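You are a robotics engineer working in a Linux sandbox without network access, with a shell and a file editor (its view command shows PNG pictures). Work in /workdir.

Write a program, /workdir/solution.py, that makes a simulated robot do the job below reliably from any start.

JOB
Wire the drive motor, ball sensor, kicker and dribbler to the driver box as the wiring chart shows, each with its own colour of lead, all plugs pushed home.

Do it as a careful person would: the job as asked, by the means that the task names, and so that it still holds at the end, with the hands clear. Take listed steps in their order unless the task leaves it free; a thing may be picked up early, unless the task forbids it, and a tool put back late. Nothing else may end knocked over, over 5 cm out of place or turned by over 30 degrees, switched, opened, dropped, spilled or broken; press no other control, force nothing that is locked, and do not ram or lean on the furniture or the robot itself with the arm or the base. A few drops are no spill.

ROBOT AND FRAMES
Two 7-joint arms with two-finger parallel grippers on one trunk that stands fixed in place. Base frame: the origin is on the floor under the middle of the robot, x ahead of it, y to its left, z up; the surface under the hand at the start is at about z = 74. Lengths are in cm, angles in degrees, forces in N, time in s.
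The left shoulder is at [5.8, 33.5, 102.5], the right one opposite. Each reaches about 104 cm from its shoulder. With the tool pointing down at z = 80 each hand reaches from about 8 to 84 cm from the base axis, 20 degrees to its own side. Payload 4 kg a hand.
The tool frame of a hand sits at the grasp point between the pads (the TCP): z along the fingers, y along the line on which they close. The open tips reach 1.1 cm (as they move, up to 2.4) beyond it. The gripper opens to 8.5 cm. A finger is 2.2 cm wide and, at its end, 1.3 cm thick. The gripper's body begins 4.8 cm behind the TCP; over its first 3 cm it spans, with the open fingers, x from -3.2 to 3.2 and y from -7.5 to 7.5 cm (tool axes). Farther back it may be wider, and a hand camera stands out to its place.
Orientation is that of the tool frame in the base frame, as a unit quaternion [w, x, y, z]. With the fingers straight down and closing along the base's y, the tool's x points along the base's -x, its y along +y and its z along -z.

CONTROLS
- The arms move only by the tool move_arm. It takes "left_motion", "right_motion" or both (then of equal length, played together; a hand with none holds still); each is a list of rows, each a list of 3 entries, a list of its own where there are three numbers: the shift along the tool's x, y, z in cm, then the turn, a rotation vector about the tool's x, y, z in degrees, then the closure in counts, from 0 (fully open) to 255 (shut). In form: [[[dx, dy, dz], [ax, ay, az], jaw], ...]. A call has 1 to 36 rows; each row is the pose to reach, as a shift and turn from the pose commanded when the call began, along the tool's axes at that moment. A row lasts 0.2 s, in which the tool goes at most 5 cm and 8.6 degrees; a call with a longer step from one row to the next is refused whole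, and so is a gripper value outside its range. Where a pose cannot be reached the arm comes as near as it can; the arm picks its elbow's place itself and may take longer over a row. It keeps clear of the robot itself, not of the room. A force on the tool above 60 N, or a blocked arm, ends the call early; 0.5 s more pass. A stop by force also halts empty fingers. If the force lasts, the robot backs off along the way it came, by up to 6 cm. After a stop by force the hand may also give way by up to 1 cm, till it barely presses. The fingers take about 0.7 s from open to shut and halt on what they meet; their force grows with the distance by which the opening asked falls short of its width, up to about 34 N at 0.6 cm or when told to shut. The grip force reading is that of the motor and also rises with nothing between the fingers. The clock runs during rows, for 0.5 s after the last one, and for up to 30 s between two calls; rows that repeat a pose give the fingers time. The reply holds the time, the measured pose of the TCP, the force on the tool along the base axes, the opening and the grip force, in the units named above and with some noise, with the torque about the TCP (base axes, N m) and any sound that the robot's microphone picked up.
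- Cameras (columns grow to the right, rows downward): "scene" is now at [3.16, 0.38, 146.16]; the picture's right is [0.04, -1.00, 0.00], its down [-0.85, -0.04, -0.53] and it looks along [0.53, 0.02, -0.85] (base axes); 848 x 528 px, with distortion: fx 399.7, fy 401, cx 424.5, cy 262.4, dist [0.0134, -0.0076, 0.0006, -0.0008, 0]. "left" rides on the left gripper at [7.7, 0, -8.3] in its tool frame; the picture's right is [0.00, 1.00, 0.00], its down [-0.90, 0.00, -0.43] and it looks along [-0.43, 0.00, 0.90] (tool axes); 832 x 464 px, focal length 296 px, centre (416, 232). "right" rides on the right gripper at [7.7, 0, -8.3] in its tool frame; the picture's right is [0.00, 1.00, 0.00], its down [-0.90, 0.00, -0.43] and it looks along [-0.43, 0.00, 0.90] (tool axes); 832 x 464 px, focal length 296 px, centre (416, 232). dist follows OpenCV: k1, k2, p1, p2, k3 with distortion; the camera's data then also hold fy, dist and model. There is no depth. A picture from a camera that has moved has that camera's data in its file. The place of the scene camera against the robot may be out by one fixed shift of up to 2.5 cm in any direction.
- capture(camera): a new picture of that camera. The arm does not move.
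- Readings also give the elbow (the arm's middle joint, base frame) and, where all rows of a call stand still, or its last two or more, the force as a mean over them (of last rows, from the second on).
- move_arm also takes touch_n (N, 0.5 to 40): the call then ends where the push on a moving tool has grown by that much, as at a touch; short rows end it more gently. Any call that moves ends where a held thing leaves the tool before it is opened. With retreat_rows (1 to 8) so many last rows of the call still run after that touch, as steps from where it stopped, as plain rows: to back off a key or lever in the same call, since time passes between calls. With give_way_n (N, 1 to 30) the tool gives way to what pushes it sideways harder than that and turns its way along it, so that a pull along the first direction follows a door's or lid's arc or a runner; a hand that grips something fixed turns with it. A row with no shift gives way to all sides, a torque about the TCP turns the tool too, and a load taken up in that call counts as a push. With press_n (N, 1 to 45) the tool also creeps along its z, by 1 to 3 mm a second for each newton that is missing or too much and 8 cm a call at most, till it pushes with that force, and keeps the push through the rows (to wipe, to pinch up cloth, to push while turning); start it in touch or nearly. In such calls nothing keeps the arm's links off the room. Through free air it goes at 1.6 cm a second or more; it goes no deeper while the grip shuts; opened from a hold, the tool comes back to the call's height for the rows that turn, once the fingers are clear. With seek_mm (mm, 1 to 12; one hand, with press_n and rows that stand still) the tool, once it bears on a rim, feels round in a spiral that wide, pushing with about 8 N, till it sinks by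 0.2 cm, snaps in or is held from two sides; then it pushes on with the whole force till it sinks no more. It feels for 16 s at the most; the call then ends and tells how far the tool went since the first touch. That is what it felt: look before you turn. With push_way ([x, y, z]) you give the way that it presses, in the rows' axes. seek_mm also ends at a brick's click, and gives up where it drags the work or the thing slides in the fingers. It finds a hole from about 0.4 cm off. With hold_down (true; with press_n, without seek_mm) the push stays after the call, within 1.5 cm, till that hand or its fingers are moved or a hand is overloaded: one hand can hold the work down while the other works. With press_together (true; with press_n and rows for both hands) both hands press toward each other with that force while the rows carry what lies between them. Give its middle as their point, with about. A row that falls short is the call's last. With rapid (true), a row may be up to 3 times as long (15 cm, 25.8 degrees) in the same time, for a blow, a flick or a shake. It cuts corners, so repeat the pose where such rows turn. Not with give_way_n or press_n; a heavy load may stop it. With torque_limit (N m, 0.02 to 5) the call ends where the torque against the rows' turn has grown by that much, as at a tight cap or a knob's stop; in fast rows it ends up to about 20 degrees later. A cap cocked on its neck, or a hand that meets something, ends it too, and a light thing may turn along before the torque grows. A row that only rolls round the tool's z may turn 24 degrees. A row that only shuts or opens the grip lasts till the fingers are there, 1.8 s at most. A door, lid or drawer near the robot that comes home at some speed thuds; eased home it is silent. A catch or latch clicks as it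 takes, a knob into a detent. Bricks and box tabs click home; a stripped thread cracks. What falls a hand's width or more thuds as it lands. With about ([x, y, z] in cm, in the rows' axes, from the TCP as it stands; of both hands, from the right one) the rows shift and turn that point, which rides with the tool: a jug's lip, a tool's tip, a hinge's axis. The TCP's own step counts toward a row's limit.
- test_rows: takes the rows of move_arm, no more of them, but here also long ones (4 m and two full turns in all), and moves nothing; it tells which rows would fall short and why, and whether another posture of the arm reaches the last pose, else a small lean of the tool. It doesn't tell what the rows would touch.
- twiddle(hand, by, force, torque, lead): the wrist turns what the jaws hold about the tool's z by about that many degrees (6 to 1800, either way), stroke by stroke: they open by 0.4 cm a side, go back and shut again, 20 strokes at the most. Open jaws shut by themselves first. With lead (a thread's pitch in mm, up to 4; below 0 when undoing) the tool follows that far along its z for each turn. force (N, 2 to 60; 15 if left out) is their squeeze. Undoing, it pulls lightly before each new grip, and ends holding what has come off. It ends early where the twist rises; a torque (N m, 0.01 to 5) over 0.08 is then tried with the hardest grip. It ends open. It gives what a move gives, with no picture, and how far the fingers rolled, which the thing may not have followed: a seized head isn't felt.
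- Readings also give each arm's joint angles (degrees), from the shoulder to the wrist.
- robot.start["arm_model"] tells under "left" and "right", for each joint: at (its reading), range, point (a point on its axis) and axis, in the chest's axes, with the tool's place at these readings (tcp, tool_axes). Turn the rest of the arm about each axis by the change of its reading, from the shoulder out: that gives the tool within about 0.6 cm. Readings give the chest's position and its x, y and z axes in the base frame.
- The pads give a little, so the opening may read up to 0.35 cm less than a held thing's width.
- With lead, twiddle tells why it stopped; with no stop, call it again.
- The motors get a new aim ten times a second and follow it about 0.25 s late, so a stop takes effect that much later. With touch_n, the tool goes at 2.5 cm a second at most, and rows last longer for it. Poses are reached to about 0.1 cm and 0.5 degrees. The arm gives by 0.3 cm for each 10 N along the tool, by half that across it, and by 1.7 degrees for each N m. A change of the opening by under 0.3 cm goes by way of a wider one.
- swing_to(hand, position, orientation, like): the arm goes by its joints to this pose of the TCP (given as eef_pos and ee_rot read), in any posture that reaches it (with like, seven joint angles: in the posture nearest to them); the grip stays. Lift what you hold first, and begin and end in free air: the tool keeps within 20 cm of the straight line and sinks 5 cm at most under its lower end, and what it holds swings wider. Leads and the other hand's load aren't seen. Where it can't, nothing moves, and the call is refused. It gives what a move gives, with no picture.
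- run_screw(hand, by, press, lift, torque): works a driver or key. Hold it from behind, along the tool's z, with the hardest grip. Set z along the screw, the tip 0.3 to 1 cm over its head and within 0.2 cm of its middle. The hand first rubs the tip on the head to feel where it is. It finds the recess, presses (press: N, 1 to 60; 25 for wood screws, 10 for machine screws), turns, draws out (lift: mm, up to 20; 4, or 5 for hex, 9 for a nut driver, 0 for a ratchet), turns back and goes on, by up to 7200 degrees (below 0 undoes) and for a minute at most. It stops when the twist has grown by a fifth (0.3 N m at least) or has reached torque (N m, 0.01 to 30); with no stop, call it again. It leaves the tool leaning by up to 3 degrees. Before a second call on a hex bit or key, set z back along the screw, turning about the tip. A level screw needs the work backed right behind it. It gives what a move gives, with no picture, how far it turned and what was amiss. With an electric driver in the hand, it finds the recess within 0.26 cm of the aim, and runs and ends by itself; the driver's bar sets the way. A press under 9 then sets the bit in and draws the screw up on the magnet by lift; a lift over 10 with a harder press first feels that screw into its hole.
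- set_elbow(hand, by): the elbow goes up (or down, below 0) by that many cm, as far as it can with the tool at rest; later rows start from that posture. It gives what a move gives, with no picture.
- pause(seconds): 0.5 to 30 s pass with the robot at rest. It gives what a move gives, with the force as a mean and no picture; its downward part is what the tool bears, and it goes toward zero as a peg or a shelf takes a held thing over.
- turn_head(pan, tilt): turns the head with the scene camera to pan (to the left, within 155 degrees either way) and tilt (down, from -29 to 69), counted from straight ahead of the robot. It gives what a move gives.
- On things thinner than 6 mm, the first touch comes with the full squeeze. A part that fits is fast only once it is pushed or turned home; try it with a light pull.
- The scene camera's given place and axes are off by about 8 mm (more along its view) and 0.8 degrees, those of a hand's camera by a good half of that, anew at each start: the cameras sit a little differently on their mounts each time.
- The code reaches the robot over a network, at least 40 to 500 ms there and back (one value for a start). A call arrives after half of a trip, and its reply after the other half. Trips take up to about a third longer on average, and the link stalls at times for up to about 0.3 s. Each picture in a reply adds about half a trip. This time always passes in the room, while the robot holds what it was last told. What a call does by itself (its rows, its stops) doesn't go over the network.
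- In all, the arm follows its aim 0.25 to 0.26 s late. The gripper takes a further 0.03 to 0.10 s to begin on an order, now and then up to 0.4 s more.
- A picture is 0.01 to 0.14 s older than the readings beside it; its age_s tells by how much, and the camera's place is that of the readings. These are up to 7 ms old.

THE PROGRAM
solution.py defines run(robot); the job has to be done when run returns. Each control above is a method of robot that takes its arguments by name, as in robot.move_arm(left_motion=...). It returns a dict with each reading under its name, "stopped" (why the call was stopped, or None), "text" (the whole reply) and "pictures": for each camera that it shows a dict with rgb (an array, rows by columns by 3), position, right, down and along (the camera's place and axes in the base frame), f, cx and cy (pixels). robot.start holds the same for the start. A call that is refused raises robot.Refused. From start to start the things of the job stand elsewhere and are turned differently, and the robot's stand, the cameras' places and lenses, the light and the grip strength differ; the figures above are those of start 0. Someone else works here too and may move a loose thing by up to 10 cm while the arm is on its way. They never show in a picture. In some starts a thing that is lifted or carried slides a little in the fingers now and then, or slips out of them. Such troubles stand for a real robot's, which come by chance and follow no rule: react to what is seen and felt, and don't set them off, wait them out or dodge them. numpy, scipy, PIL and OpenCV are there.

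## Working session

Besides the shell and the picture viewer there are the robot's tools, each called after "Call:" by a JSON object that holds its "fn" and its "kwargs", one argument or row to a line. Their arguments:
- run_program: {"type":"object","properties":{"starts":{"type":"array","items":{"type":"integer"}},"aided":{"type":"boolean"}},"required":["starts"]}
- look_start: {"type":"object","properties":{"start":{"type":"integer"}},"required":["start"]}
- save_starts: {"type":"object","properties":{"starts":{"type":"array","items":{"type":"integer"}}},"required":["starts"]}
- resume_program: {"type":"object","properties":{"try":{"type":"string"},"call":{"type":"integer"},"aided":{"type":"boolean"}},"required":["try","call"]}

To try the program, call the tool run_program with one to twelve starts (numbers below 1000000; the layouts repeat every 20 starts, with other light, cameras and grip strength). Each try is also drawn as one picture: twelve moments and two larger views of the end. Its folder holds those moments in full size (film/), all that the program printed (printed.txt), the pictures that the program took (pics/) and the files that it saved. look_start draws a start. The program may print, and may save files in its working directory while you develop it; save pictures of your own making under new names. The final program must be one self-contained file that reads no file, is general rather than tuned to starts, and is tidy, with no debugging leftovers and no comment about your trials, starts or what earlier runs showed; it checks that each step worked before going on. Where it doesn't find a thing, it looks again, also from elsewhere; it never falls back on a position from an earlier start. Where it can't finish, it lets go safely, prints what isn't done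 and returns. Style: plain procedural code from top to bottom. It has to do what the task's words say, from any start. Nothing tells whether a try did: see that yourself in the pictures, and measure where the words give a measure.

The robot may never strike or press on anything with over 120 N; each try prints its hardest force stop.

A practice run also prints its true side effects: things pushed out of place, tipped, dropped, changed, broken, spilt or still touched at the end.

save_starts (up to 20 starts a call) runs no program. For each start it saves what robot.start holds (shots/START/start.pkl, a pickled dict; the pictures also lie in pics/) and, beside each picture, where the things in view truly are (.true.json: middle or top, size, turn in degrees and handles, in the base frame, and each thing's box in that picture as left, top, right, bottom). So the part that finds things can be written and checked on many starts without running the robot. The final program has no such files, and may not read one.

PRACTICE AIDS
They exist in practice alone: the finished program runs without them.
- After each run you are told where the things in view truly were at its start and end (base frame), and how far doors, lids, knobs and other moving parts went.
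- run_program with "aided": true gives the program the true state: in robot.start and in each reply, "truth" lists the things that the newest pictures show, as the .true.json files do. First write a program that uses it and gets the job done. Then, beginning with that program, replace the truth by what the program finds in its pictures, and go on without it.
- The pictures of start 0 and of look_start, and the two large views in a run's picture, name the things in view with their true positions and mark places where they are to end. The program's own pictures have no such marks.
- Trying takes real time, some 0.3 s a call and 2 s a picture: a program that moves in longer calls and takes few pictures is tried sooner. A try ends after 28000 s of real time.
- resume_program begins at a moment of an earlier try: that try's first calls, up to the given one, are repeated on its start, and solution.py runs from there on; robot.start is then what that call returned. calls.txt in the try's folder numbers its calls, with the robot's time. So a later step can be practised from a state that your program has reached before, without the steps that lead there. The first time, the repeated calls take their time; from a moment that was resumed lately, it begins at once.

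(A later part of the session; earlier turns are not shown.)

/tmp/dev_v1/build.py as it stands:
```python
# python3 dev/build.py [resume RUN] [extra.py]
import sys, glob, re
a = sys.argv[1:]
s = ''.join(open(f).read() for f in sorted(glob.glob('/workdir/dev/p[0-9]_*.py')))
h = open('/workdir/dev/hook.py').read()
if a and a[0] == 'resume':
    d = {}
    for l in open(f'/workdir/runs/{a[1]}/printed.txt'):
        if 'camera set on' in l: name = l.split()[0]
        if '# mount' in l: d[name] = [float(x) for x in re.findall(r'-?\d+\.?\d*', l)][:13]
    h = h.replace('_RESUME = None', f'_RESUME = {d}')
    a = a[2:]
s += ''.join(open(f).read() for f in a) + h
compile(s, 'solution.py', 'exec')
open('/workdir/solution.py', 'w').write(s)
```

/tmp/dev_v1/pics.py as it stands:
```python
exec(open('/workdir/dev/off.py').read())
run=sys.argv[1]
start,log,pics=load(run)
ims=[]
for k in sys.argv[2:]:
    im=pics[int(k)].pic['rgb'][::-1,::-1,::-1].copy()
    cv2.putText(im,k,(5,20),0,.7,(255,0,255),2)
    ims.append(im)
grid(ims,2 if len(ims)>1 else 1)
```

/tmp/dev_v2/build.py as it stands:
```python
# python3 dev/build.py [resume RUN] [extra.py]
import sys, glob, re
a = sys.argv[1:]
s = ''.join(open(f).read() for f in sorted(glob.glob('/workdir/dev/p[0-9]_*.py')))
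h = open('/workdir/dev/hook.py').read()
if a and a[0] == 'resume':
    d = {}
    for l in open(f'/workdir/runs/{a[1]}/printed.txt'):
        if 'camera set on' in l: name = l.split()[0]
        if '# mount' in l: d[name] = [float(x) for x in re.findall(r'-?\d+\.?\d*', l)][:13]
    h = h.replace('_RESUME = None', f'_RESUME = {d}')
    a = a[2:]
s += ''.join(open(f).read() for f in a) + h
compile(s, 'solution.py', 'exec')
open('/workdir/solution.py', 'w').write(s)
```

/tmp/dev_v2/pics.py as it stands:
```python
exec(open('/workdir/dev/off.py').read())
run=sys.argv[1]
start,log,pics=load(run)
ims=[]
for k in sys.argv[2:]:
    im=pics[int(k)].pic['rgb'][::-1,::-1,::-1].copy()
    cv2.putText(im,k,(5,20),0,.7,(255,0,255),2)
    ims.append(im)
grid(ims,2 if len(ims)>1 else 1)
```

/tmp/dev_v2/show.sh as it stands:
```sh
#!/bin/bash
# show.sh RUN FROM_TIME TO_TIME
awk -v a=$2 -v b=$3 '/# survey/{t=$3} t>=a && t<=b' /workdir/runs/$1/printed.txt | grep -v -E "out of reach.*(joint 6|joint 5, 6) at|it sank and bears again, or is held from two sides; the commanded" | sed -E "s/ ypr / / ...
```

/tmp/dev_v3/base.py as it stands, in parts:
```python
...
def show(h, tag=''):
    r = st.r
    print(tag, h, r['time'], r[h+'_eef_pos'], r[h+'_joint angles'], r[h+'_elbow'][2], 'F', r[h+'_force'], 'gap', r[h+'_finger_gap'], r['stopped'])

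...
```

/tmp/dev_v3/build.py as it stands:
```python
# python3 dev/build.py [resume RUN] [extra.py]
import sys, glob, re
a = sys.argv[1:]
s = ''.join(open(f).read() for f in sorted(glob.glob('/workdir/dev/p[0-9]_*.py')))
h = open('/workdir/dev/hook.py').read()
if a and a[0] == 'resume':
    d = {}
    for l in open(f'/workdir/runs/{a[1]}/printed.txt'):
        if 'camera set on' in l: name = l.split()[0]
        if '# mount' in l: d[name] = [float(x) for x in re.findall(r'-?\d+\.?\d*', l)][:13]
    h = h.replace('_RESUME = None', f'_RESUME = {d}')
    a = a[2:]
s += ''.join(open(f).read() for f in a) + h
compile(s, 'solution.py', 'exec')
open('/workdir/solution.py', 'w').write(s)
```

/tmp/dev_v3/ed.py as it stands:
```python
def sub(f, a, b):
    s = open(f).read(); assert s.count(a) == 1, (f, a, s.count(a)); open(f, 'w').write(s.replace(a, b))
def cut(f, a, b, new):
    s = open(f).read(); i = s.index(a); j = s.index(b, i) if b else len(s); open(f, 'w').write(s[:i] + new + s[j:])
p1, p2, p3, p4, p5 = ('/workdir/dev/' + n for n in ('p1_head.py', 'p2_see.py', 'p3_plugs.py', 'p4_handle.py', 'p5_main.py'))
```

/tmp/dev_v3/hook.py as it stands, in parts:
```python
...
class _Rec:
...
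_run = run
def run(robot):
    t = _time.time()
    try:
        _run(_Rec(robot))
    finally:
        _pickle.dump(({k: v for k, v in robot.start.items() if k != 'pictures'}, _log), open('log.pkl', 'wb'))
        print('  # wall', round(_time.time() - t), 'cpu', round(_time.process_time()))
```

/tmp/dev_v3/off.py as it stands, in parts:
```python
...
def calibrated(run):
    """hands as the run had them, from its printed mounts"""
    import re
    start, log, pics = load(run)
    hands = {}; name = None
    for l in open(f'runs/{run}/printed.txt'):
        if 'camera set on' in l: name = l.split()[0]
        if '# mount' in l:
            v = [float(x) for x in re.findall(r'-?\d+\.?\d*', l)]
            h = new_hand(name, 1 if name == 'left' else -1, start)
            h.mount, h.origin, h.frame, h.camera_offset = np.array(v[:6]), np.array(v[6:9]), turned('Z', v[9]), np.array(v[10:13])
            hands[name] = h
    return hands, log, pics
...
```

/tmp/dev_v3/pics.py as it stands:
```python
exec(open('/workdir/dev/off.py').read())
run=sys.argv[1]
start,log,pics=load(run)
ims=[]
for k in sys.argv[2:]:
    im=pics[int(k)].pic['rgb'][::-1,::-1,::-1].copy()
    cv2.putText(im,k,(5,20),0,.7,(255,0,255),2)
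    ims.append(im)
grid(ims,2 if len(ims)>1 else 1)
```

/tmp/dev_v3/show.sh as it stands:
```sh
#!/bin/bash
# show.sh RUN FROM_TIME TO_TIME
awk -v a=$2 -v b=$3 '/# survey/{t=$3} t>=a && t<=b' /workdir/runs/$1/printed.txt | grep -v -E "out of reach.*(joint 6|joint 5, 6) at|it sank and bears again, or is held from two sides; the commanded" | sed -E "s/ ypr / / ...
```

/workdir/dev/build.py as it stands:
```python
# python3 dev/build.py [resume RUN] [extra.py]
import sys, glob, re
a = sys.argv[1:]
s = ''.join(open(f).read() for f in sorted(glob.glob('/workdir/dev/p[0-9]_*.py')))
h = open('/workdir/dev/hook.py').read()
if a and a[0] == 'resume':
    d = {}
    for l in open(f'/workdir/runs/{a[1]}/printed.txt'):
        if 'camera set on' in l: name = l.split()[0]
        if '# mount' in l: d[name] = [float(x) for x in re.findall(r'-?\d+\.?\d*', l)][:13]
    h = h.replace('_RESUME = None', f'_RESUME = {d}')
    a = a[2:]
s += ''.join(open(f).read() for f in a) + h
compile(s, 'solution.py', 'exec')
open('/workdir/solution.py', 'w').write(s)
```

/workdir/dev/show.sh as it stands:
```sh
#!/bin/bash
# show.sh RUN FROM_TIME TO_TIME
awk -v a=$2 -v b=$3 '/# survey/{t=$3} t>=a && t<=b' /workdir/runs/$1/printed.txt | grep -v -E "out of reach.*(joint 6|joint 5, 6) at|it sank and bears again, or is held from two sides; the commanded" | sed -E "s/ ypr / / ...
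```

View /workdir/v/a.png

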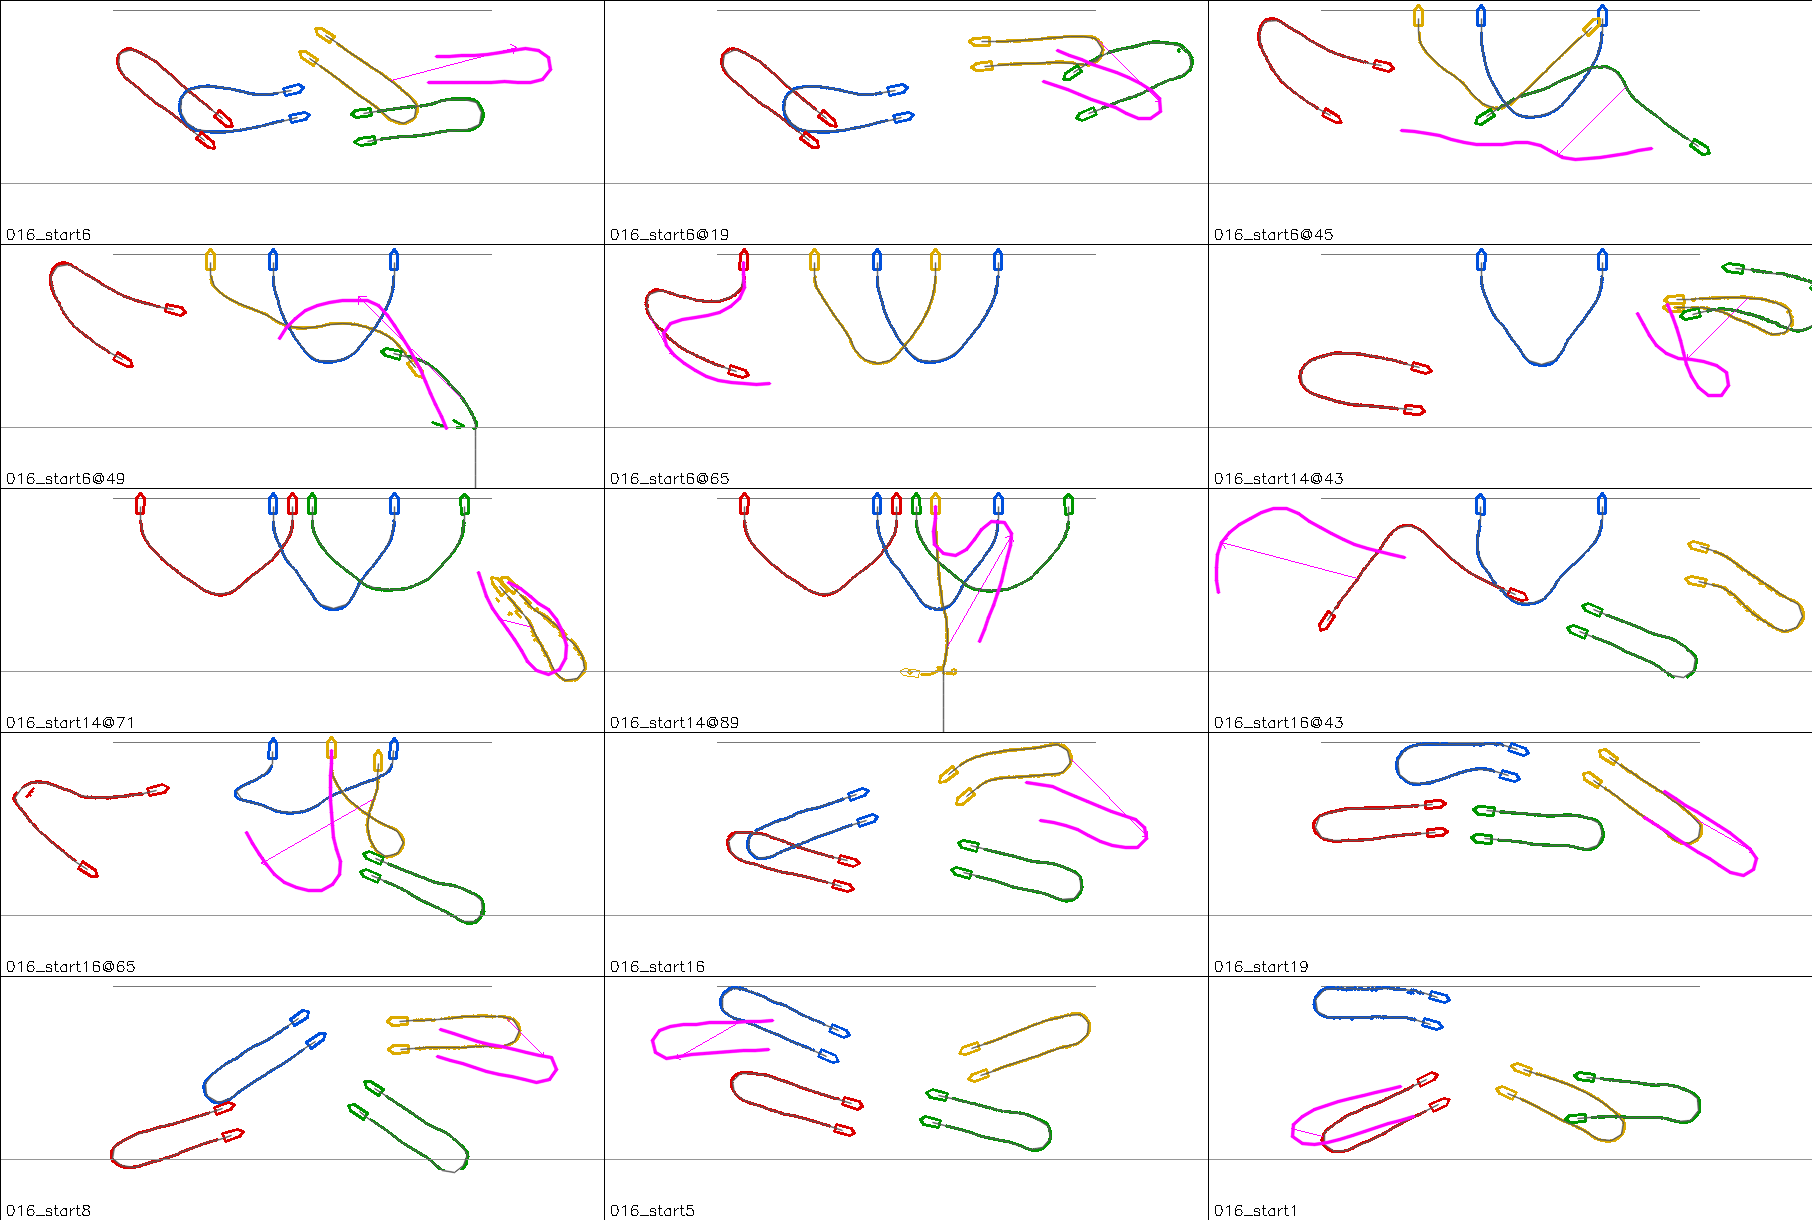

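```bash
cd /workdir; python3 dev/build.py resume 016_start14; sed -n '503,512p' runs/016_start14/calls.txt | cut -c1-120
```

```text
503 1282.1 s move_arm
504 1282.5 s capture
505 1284.8 s move_arm
506 1287.2 s move_arm
507 1287.7 s capture
508 1290.6 s move_arm
509 1291.1 s capture
510 1293.9 s move_arm
511 1294.3 s capture
512 1300.4 s move_arm
```

Call:
{"fn": "resume_program", "kwargs": {
  "try": "016_start14",
  "call": 504
}}

```text
start 14: the program ran to its end; ended at 1765 s after 198 calls; force stops 0; side effects: none; picture: runs/017_start14/film.png
truly, at the start (base frame, cm): red lead middle [28.8, 11.8, 74.3]; red plug middle [25.5, -0.8, 74.7], turned 95.0 degrees; red plug middle [30.7, -1.1, 74.7], turned 43.0 degrees; yellow lead middle [36.5, -36.9, 74.3]; yellow plug middle [40.3, -24.3, 74.7], turned 62.0 degrees; yellow plug middle [44.9, -26.7, 74.7], turned -128.0 degrees; blue lead middle [43.8, -1.2, 74.3]; blue plug middle [43.3, -14.2, 74.7], turned 173.0 degrees; blue plug middle [48.4, -13.4, 74.7], turned 156.0 degrees; green lead middle [40.4, -25.8, 74.8]; green plug middle [33.5, -15.0, 74.7], turned 102.0 degrees; green plug middle [38.3, -13.0, 74.7], turned 114.0 degrees; wiring chart middle [74.3, -22.3, 87.3], turned -93.0 degrees
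truly, at the end (base frame, cm): red lead middle [42.2, 5.9, 76.3]; red plug middle [52.5, -8.2, 78.4], turned -43.0 degrees; red plug middle [52.5, 20.0, 78.3], turned 2.0 degrees; yellow lead middle [41.2, -4.1, 76.2]; yellow plug middle [52.8, 7.0, 78.3], turned -104.0 degrees; yellow plug middle [52.8, -15.4, 78.3], turned -109.0 degrees; blue lead middle [41.3, -15.6, 76.0]; blue plug middle [52.6, -27.0, 78.3], turned -112.0 degrees; blue plug middle [52.6, -4.6, 78.3], turned 105.0 degrees; green lead middle [42.1, -26.1, 76.5]; green plug middle [52.5, -11.8, 78.4], turned -171.0 degrees; green plug middle [52.5, -40.0, 78.4], turned 166.0 degrees
18.41, -34.96, 0.83] ypr [87.0, 0.1, 0.4] q 0.92 
      green [-7.04, -43.38, 0.74] ypr [69.5, -1.1, -3.0] q 0.95
  # order ['green'] []
plug_in green with the right hand 7
  # step True 12.99 [-7.24, -43.92, 2.66] [69.45, 11.07, 0.0] [-1.6, -30.0, 6.25]  
  # pic 23 call 133
  # close green [-7.01, -43.36, 0.71] ypr [69.0, -0.2, 0.2] q 0.98 green [-7.0, -43.35, 0.71] ypr [68.8, -0.1, 0.1] q 1.00
  # grip {'place': [-7.2, -43.86, 2.65], 'angles': [68.82, 10.14, 0.0], 'gap': 3.0, 'room': 2.28, 'cost': 0.0, 'end_angles': [0, 10, 0], 'end': [-1.6, -30.0, 6.25]}
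  # down [-0.05, -0.0, 0.05] [-0.1, 0.0, -1.0]
  # first 1.59 0.0 [-0.3, -0.1, 0.7]
  # gap 1.38 [-0.3, -0.2, 0.8]
  # pic 24 call 145
  # hold [-0.3, -0.0, 2.18] 7.97 0.98 was [-0.21, -0.0, 2.07] 10.01
  # stopped 149 stopped in row 3 (right hand): it sank and bears again, or is held from two sides; the commanded pose is now t
  # 149 heard: snap
  # pushed -0.06 [-0.3, -0.5, -0.3]  it sank and bears again, or is held from two sides; the com
  # pic 25 call 154
  # seat 7 green [-1.35, -29.98, 4.25] ypr [0.0, -0.0, 0.3] q 1.00
  # pic 26 call 158
  # pic 27 call 160
  # pic 28 call 162
  # survey 1675.4 {0: -0.04, 1: -0.03, 2: -0.05, 3: -0.0, 5: -0.04, 6: -0.03, 7: -0.01} 
      green [-18.92, -26.32, 0.81] ypr [79.4, -0.9, -1.6] q 0.99
  # order ['green'] []
plug_in green with the right hand 4
  # step True 13.26 [-19.02, -26.87, 2.66] [79.38, 10.94, 0.0] [-1.6, -1.8, 6.25]  
  # pic 29 call 167
  # close green [-18.9, -26.36, 0.76] ypr [79.6, -0.5, 0.9] q 1.00 green [-18.89, -26.35, 0.75] ypr [79.7, -0.3, 0.8] q 1.00
  # grip {'place': [-18.99, -26.89, 2.65], 'angles': [79.72, 10.34, 0.0], 'gap': 3.0, 'room': 2.28, 'cost': 0.0, 'end_angles': [0, 10, 0], 'end': [-1.6, -1.8, 6.25]}
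  # down [0.04, -0.01, 0.03] [-0.3, 1.3, -0.5]
  # first 1.57 0.0 [0.4, -0.7, -0.1]
  # gap 1.43 [0.2, -0.2, -0.6]
  # pic 30 call 178
  # hold [-0.27, -0.0, 2.1] 8.25 1.0 was [-0.19, 0.0, 1.99] 10.01
  # stopped 181 stopped in row 3 (right hand): it sank and bears again, or is held from two sides; the commanded pose is now t
  # 181 heard: snap
  # pushed -0.03 [-0.9, 0.4, -0.5]  it sank and bears again, or is held from two sides; the com
  # pic 31 call 187
  # seat 4 green [-1.37, -1.81, 4.25] ypr [0.5, -0.1, -0.8] q 1.00
  # pic 32 call 190
  # pic 33 call 192
  # pic 34 call 194
  # survey 1754.5 {0: -0.03, 1: -0.04, 2: -0.04, 3: 0.02, 4: -0.03, 5: -0.03, 6: -0.02, 7: 0.0}
All eight plugs are home.
  # wall 606 cpu 56
```

```bash
cd /workdir; dev/show.sh 017_start14 0 1620 | cut -c1-190 | head -70; python3 dev/pics.py 017_start14 0 3 4 10
```

```text
(p0 c4) (p1 c6) (p2 c8)   # survey 1313.0 {0: -0.02, 2: -0.03, 3: 0.01, 6: -0.04} 
      yellow [-16.4, -38.77, 0.7] [54.0, -0.9, -2.3] q 0.66 
      yellow [-16.78, -36.75, 0.72] [46.8, -1.1, 2.6] q 0.54 
      green [-7.45, -44.56, 0.71] [37.0, -0.5, -0.1] q 0.97 
      green [-19.16, -37.22, 0.75] [69.4, -1.0, -1.4] q 0.55
  # order ['yellow', 'green'] [('green', 'yellow')]
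drag yellow with the right hand None
  # step True 24.69 [-30.0, -54.85, 2.55] [0.23, 12.0, 0.0] [-17.88, -47.85, 2.55] -28.0 [[-11.27, -31.14], [-9.52, -25.68]]
(p3 c17)   # cable grip [-29.96, -54.82, 2.37] [-12.36, 0.0, 0.0] 0.76 9
  # down [-0.07, -0.1, 0.06] [0.2, -0.3, 0.4]
  # first 0.62 1.5 [0.7, 0.3, -0.3]
  # gap 0.34 [-0.9, 0.9, -0.5]
  # dragged True [-17.92, -47.71, 4.43] 0.34 [0.0, -0.3, -0.6]
(p4 c32) (p5 c34) (p6 c36)   # survey 1379.3 {0: -0.03, 2: -0.04, 3: 0.01, 6: -0.04} 
      yellow [-9.93, -26.57, 0.76] [72.0, -1.9, -1.7] q 0.99 
      yellow [-8.72, -33.42, 0.83] [97.7, -1.5, -1.6] q 1.00 
      green [-17.86, -35.26, 0.8] [105.5, -0.0, 2.8] q 0.89 
      green [-7.15, -43.47, 0.72] [74.6, -1.3, -1.0] q 0.98
  # order ['yellow', 'green'] [('yellow', 'green'), ('green', 'yellow')]
plug_in yellow with the right hand 1
  # step True 14.55 [-10.12, -27.15, 2.66] [71.98, 11.94, 0.0] [-1.6, 17.0, 6.25]  
(p7 c41)   # close yellow [-9.92, -26.58, 0.73] [71.7, -1.3, 1.0] q 0.99 yellow [-9.9, -26.56, 0.73] ypr [71.6, -1.2, 0.7] q 1.00
  # grip {[-10.09, -27.12, 2.66], [71.62, 11.23, 0.0], 3.0, 2.24, 0.0
  # down [0.13, -0.03, 0.03] [0.7, -0.4, -0.1]
  # first 1.54 0.0 [-0.1, -0.5, 0.8]
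  # gap 1.4 [0.2, -0.6, 0.4]
(p8 c53)   # hold [-0.2, -0.0, 2.03] 9.28 0.93 was [-0.21, 0.0, 1.96] 9.73
  # 57 heard: snap
  # pushed -0.0 [-1.1, 0.3, -0.3] 
(p9 c63)   # seat 1 yellow [-1.37, 17.0, 4.25] [0.2, -0.0, 0.1] q 1.00
(p10 c66) (p11 c68) (p12 c70)   # survey 1467.3 {0: -0.03, 1: -0.05, 2: -0.04, 3: 0.01, 6: -0.04} 
      yellow [-6.74, -19.48, 0.82] [-52.2, -0.3, -0.4] q 0.99 
      green [-18.41, -34.96, 0.79] [87.1, -0.9, 0.3] q 0.96 
      green [-7.03, -43.35, 0.74] [70.3, -2.0, -0.6] q 0.97
  # order ['yellow', 'green'] []
drag yellow with the right hand None
  # step True 21.76 [-15.24, -3.8, 2.63] [-67.32, 0.0, 0.0] [-9.44, -5.35, 2.63] 0.0 [[-5.34, -22.84], [-1.35, 17.01]]
(p13 c74)   # cable grip [-15.25, -3.78, 2.61] [-67.33, 0.0, 0.0] 1.32 12
  # down [0.02, 0.01, -0.03] [0.1, -0.5, 0.5]
  # first 0.6 0.0 [-0.6, 0.4, -0.9]
  # gap 0.28 [-0.7, 0.2, 0.1]
  # dragged True [-9.55, -5.42, 4.36] 0.28 [0.4, 0.5, 1.0]
(p14 c89) (p15 c91) (p16 c93)   # survey 1521.6 {0: -0.03, 1: -0.04, 2: -0.04, 3: 0.02, 6: -0.04} 
      yellow [-8.15, -21.05, 1.05] [-73.3, 10.6, 1.5] q 1.00 
      green [-18.41, -35.0, 0.73] [87.0, 0.1, -0.2] q 0.97 
      green [-7.02, -43.41, 0.68] [70.5, -2.5, -1.7] q 0.98
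  # order ['yellow', 'green'] []
plug_in yellow with the right hand 5
  # step True 12.72 [-8.2, -20.88, 2.96] [-73.33, -0.56, 0.0] [-1.6, -5.4, 6.25]  
(p17 c98)   # close yellow [-8.14, -21.03, 1.04] [-73.7, 10.2, -0.9] q 0.97 yellow [-8.13, -21.02, 1.04] ypr [-73.8, 10.3, -1.3] q 1.00
  # grip {[-8.19, -20.84, 2.94], [-73.77, -0.3, 0.0], 3.0, 1.48, 0.0
  # down [0.06, -0.08, -0.01] [-0.4, 0.4, -0.5]
  # first 1.52 0.1 [0.2, 0.6, 0.5]
  # gap 1.38 [-0.1, 0.6, -0.3]
(p18 c109)   # hold [-0.1, 0.0, 1.91] 11.96 0.98 was [-0.1, -0.0, 1.91] 9.84
  # 114 heard: snap
  # pushed 0.01 [-0.3, 0.7, -0.3] 
(p19 c119)   # seat 5 yellow [-1.33, -5.37, 4.25] [-0.3, -0.1, -0.3] q 1.00
(p20 c122) (p21 c124) (p22 c126)   # survey 1593.7 {0: -0.03, 1: -0.05, 2: -0.05, 3: 0.01, 5: -0.03, 6: -0.04} 
      green [-18.41, -34.96, 0.83] [87.0, 0.1, 0.4] q 0.92 
      green [-7.04, -43.38, 0.74] [69.5, -1.1, -3.0] q 0.95
  # order ['green'] []
plug_in green with the right hand 7
  # step True 12.99 [-7.24, -43.92, 2.66] [69.45, 11.07, 0.0] [-1.6, -30.0, 6.25]  
(p23 c133)   # close green [-7.01, -43.36, 0.71] [69.0, -0.2, 0.2] q 0.98 green [-7.0, -43.35, 0.71] ypr [68.8, -0.1, 0.1] q 1.00
  # grip {[-7.2, -43.86, 2.65], [68.82, 10.14, 0.0], 3.0, 2.28, 0.0
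  # down [-0.05, -0.0, 0.05] [-0.1, 0.0, -1.0]
  # first 1.59 0.0 [-0.3, -0.1, 0.7]
  # gap 1.38 [-0.3, -0.2, 0.8]
(p24 c145)   # hold [-0.3, -0.0, 2.18] 7.97 0.98 was [-0.21, -0.0, 2.07] 10.01
```

View /workdir/v/a.png

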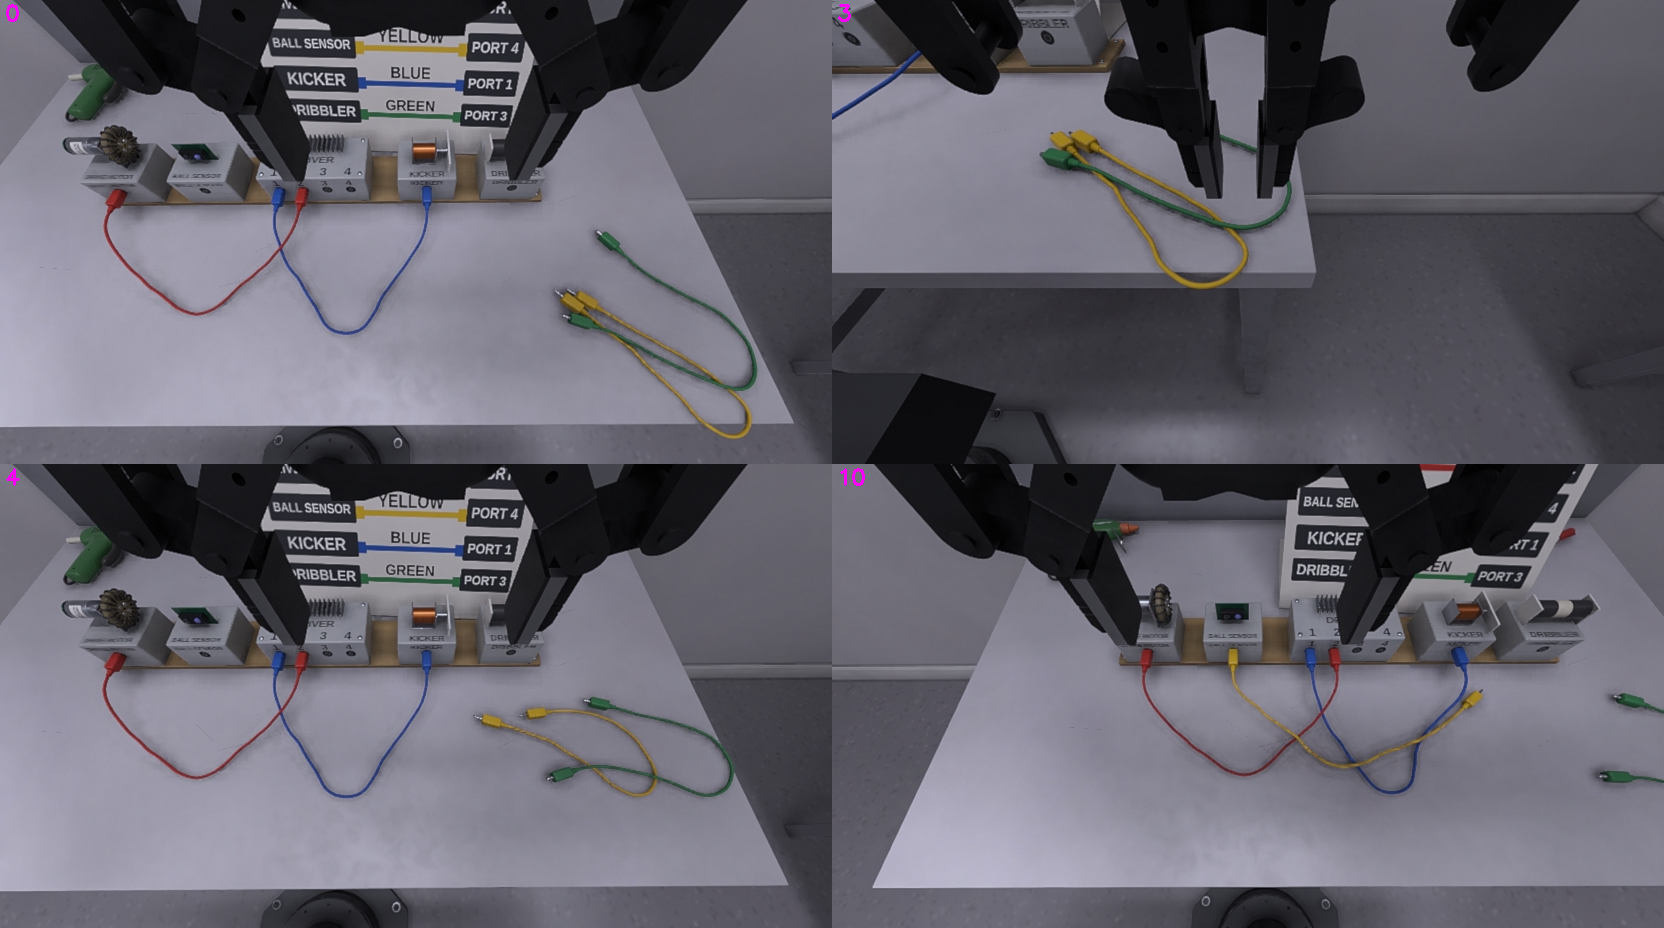

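```bash
cd /workdir; python3 - <<'EOF'
exec(open('/workdir/dev/ed.py').read())
h='/workdir/dev/hook.py'
cut(h,"def run(robot):",None,'''def run(robot):
    import contextlib, traceback
    t = _time.time()
    with open('notes.txt', 'w') as f, contextlib.redirect_stdout(f):
        try:
            _run(_Rec(robot))
        except Exception:
            traceback.print_exc(file=f)
            raise
        finally:
            _pickle.dump(({k: v for k, v in robot.start.items() if k != 'pictures'}, _log), open('log.pkl', 'wb'))
            print('  # wall', round(_time.time() - t), 'cpu', round(_time.process_time()))
    print(*open('notes.txt').read().split('\\n')[-3:])
''')
for f in ('off.py','build.py'):
    s=open('/workdir/dev/'+f).read()
    s=s.replace("open(f'runs/{run}/printed.txt')","open(sorted(glob.glob(f'runs/{run}/[np][or][ti]*.txt'))[0])").replace("open(f'/workdir/runs/{a[1]}/printed.txt')","open(sorted(glob.glob(f'/workdir/runs/{a[1]}/[np][or][ti]*.txt'))[0])")
    open('/workdir/dev/'+f,'w').write(s)
sub('/workdir/dev/show.sh',"/workdir/runs/$1/printed.txt","$(ls /workdir/runs/$1/[np][or][ti]*.txt | head -1)")
open('/workdir/dev/sum.py','w').write('''import sys,glob,re
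for d in sorted(glob.glob('/workdir/runs/'+sys.argv[1]+'*')):
    out=[]; pic=0
    for l in open(sorted(glob.glob(d+'/[np][or][ti]*.txt'))[0]):
        w=l.split()
        if '# pic' in l: pic=int(w[2])
        elif '# survey' in l: k=pic-2; t=w[2]
        elif l.startswith(('plug_in','drag','push_again')): out.append(f"@{k}:{dict(plug_in='',drag='D',push_again='PUSH')[w[0]]}{w[1][0]}{w[-1] if w[-1]!='None' else ''}{w[4][0].upper()}")
        elif 'FAILED' in l: out.append('FAILED')
        elif '# refused' in l and 'swing_to' not in l: out.append('['+l.strip()[:80]+']')
        elif 'heard' in l and 'snap' not in l: out.append('['+l.strip()[2:40]+']')
        elif '# stopped' in l and not re.search('it sank and bears|changed by as much|held thing left',l): out.append('['+re.sub(r'stopped in row \\d+ ','',l.strip()[10:90])+']')
        elif l.startswith(('Not done','All eight','Traceback')) or 'Error' in l: out.append(l.strip()[:100])
    print(d.split('/')[-1],t,' '.join(out))
''')
EOF
python3 dev/sum.py 016; python3 dev/build.py
```

```text
016_start1 868.8 @15:DrL @19:DbL @23:DgR @27:y5R @33:y1R @39:b2L @45:b6R @51:r0L @57:r3L @63:g7R @69:g4R All eight plugs are home.
016_start10 1150.0 @15:DyR @19:DgR @23:DrL @27:DyR @31:b2L @37:b6L @43:y1R @49:y5R @55:g7R @61:DgR @65:g4R @71:r0L @77:r3R All eight plugs are home.
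016_start14 1565.5 @15:DyR @19:DrR @23:DgR @27:b2R @33:b6R @39:DyR @43:DyR @47:r0L @53:r3L @59:g7R @65:g4R @71:DyR @75:DyR @79:DyR @83:y5R @89:DyR FAILED @96:DyL @103:DyR FAILED @110:DyL Not done: too many attempts.
016_start16 1384.2 @15:DyR @19:DyR @23:DgL @27:b2L @33:DrL @37:b6L @43:DrL FAILED @47:DrL FAILED @51:DrL FAILED @55:DrL @59:y5R @65:DyR @69:y1R @75:g7R @81:g4R @87:r0L @93:DrL @97:r3L @103:PUSHb2L All eight plugs are home.
016_start19 1486.1 @15:DyR @19:DrL @23:DbL @27:DbL @31:DgR @35:y5R @41:y1R FAILED @48:y1L @54:DgR @58:b2L @64:b6L @70:g7R @76:g4R @82:r0L @88:r3L All eight plugs are home.
016_start5 981.9 @15:DbL @19:DgL @23:DrL @27:y5R @33:DbL @37:y1R @43:b6L @49:b2L @55:g7R @61:g4R @67:r3L @73:DrL @77:r0L All eight plugs are home.
016_start6 997.1 @15:DgR @19:DyR @23:b2L @29:b6L @35:DrL FAILED @39:y1L @45:DgR @49:DyR [296 heard: thud, thud] @53:y5L @59:r0L @65:DrL @69:r3L Not done: nothing that is left can be gripped.
016_start8 866.7 @15:DyR @19:DgR @23:DyR @27:b2R @33:b6R @39:y5R @45:y1R @51:r0L @57:r3L @63:g7R @69:g4L All eight plugs are home.
```

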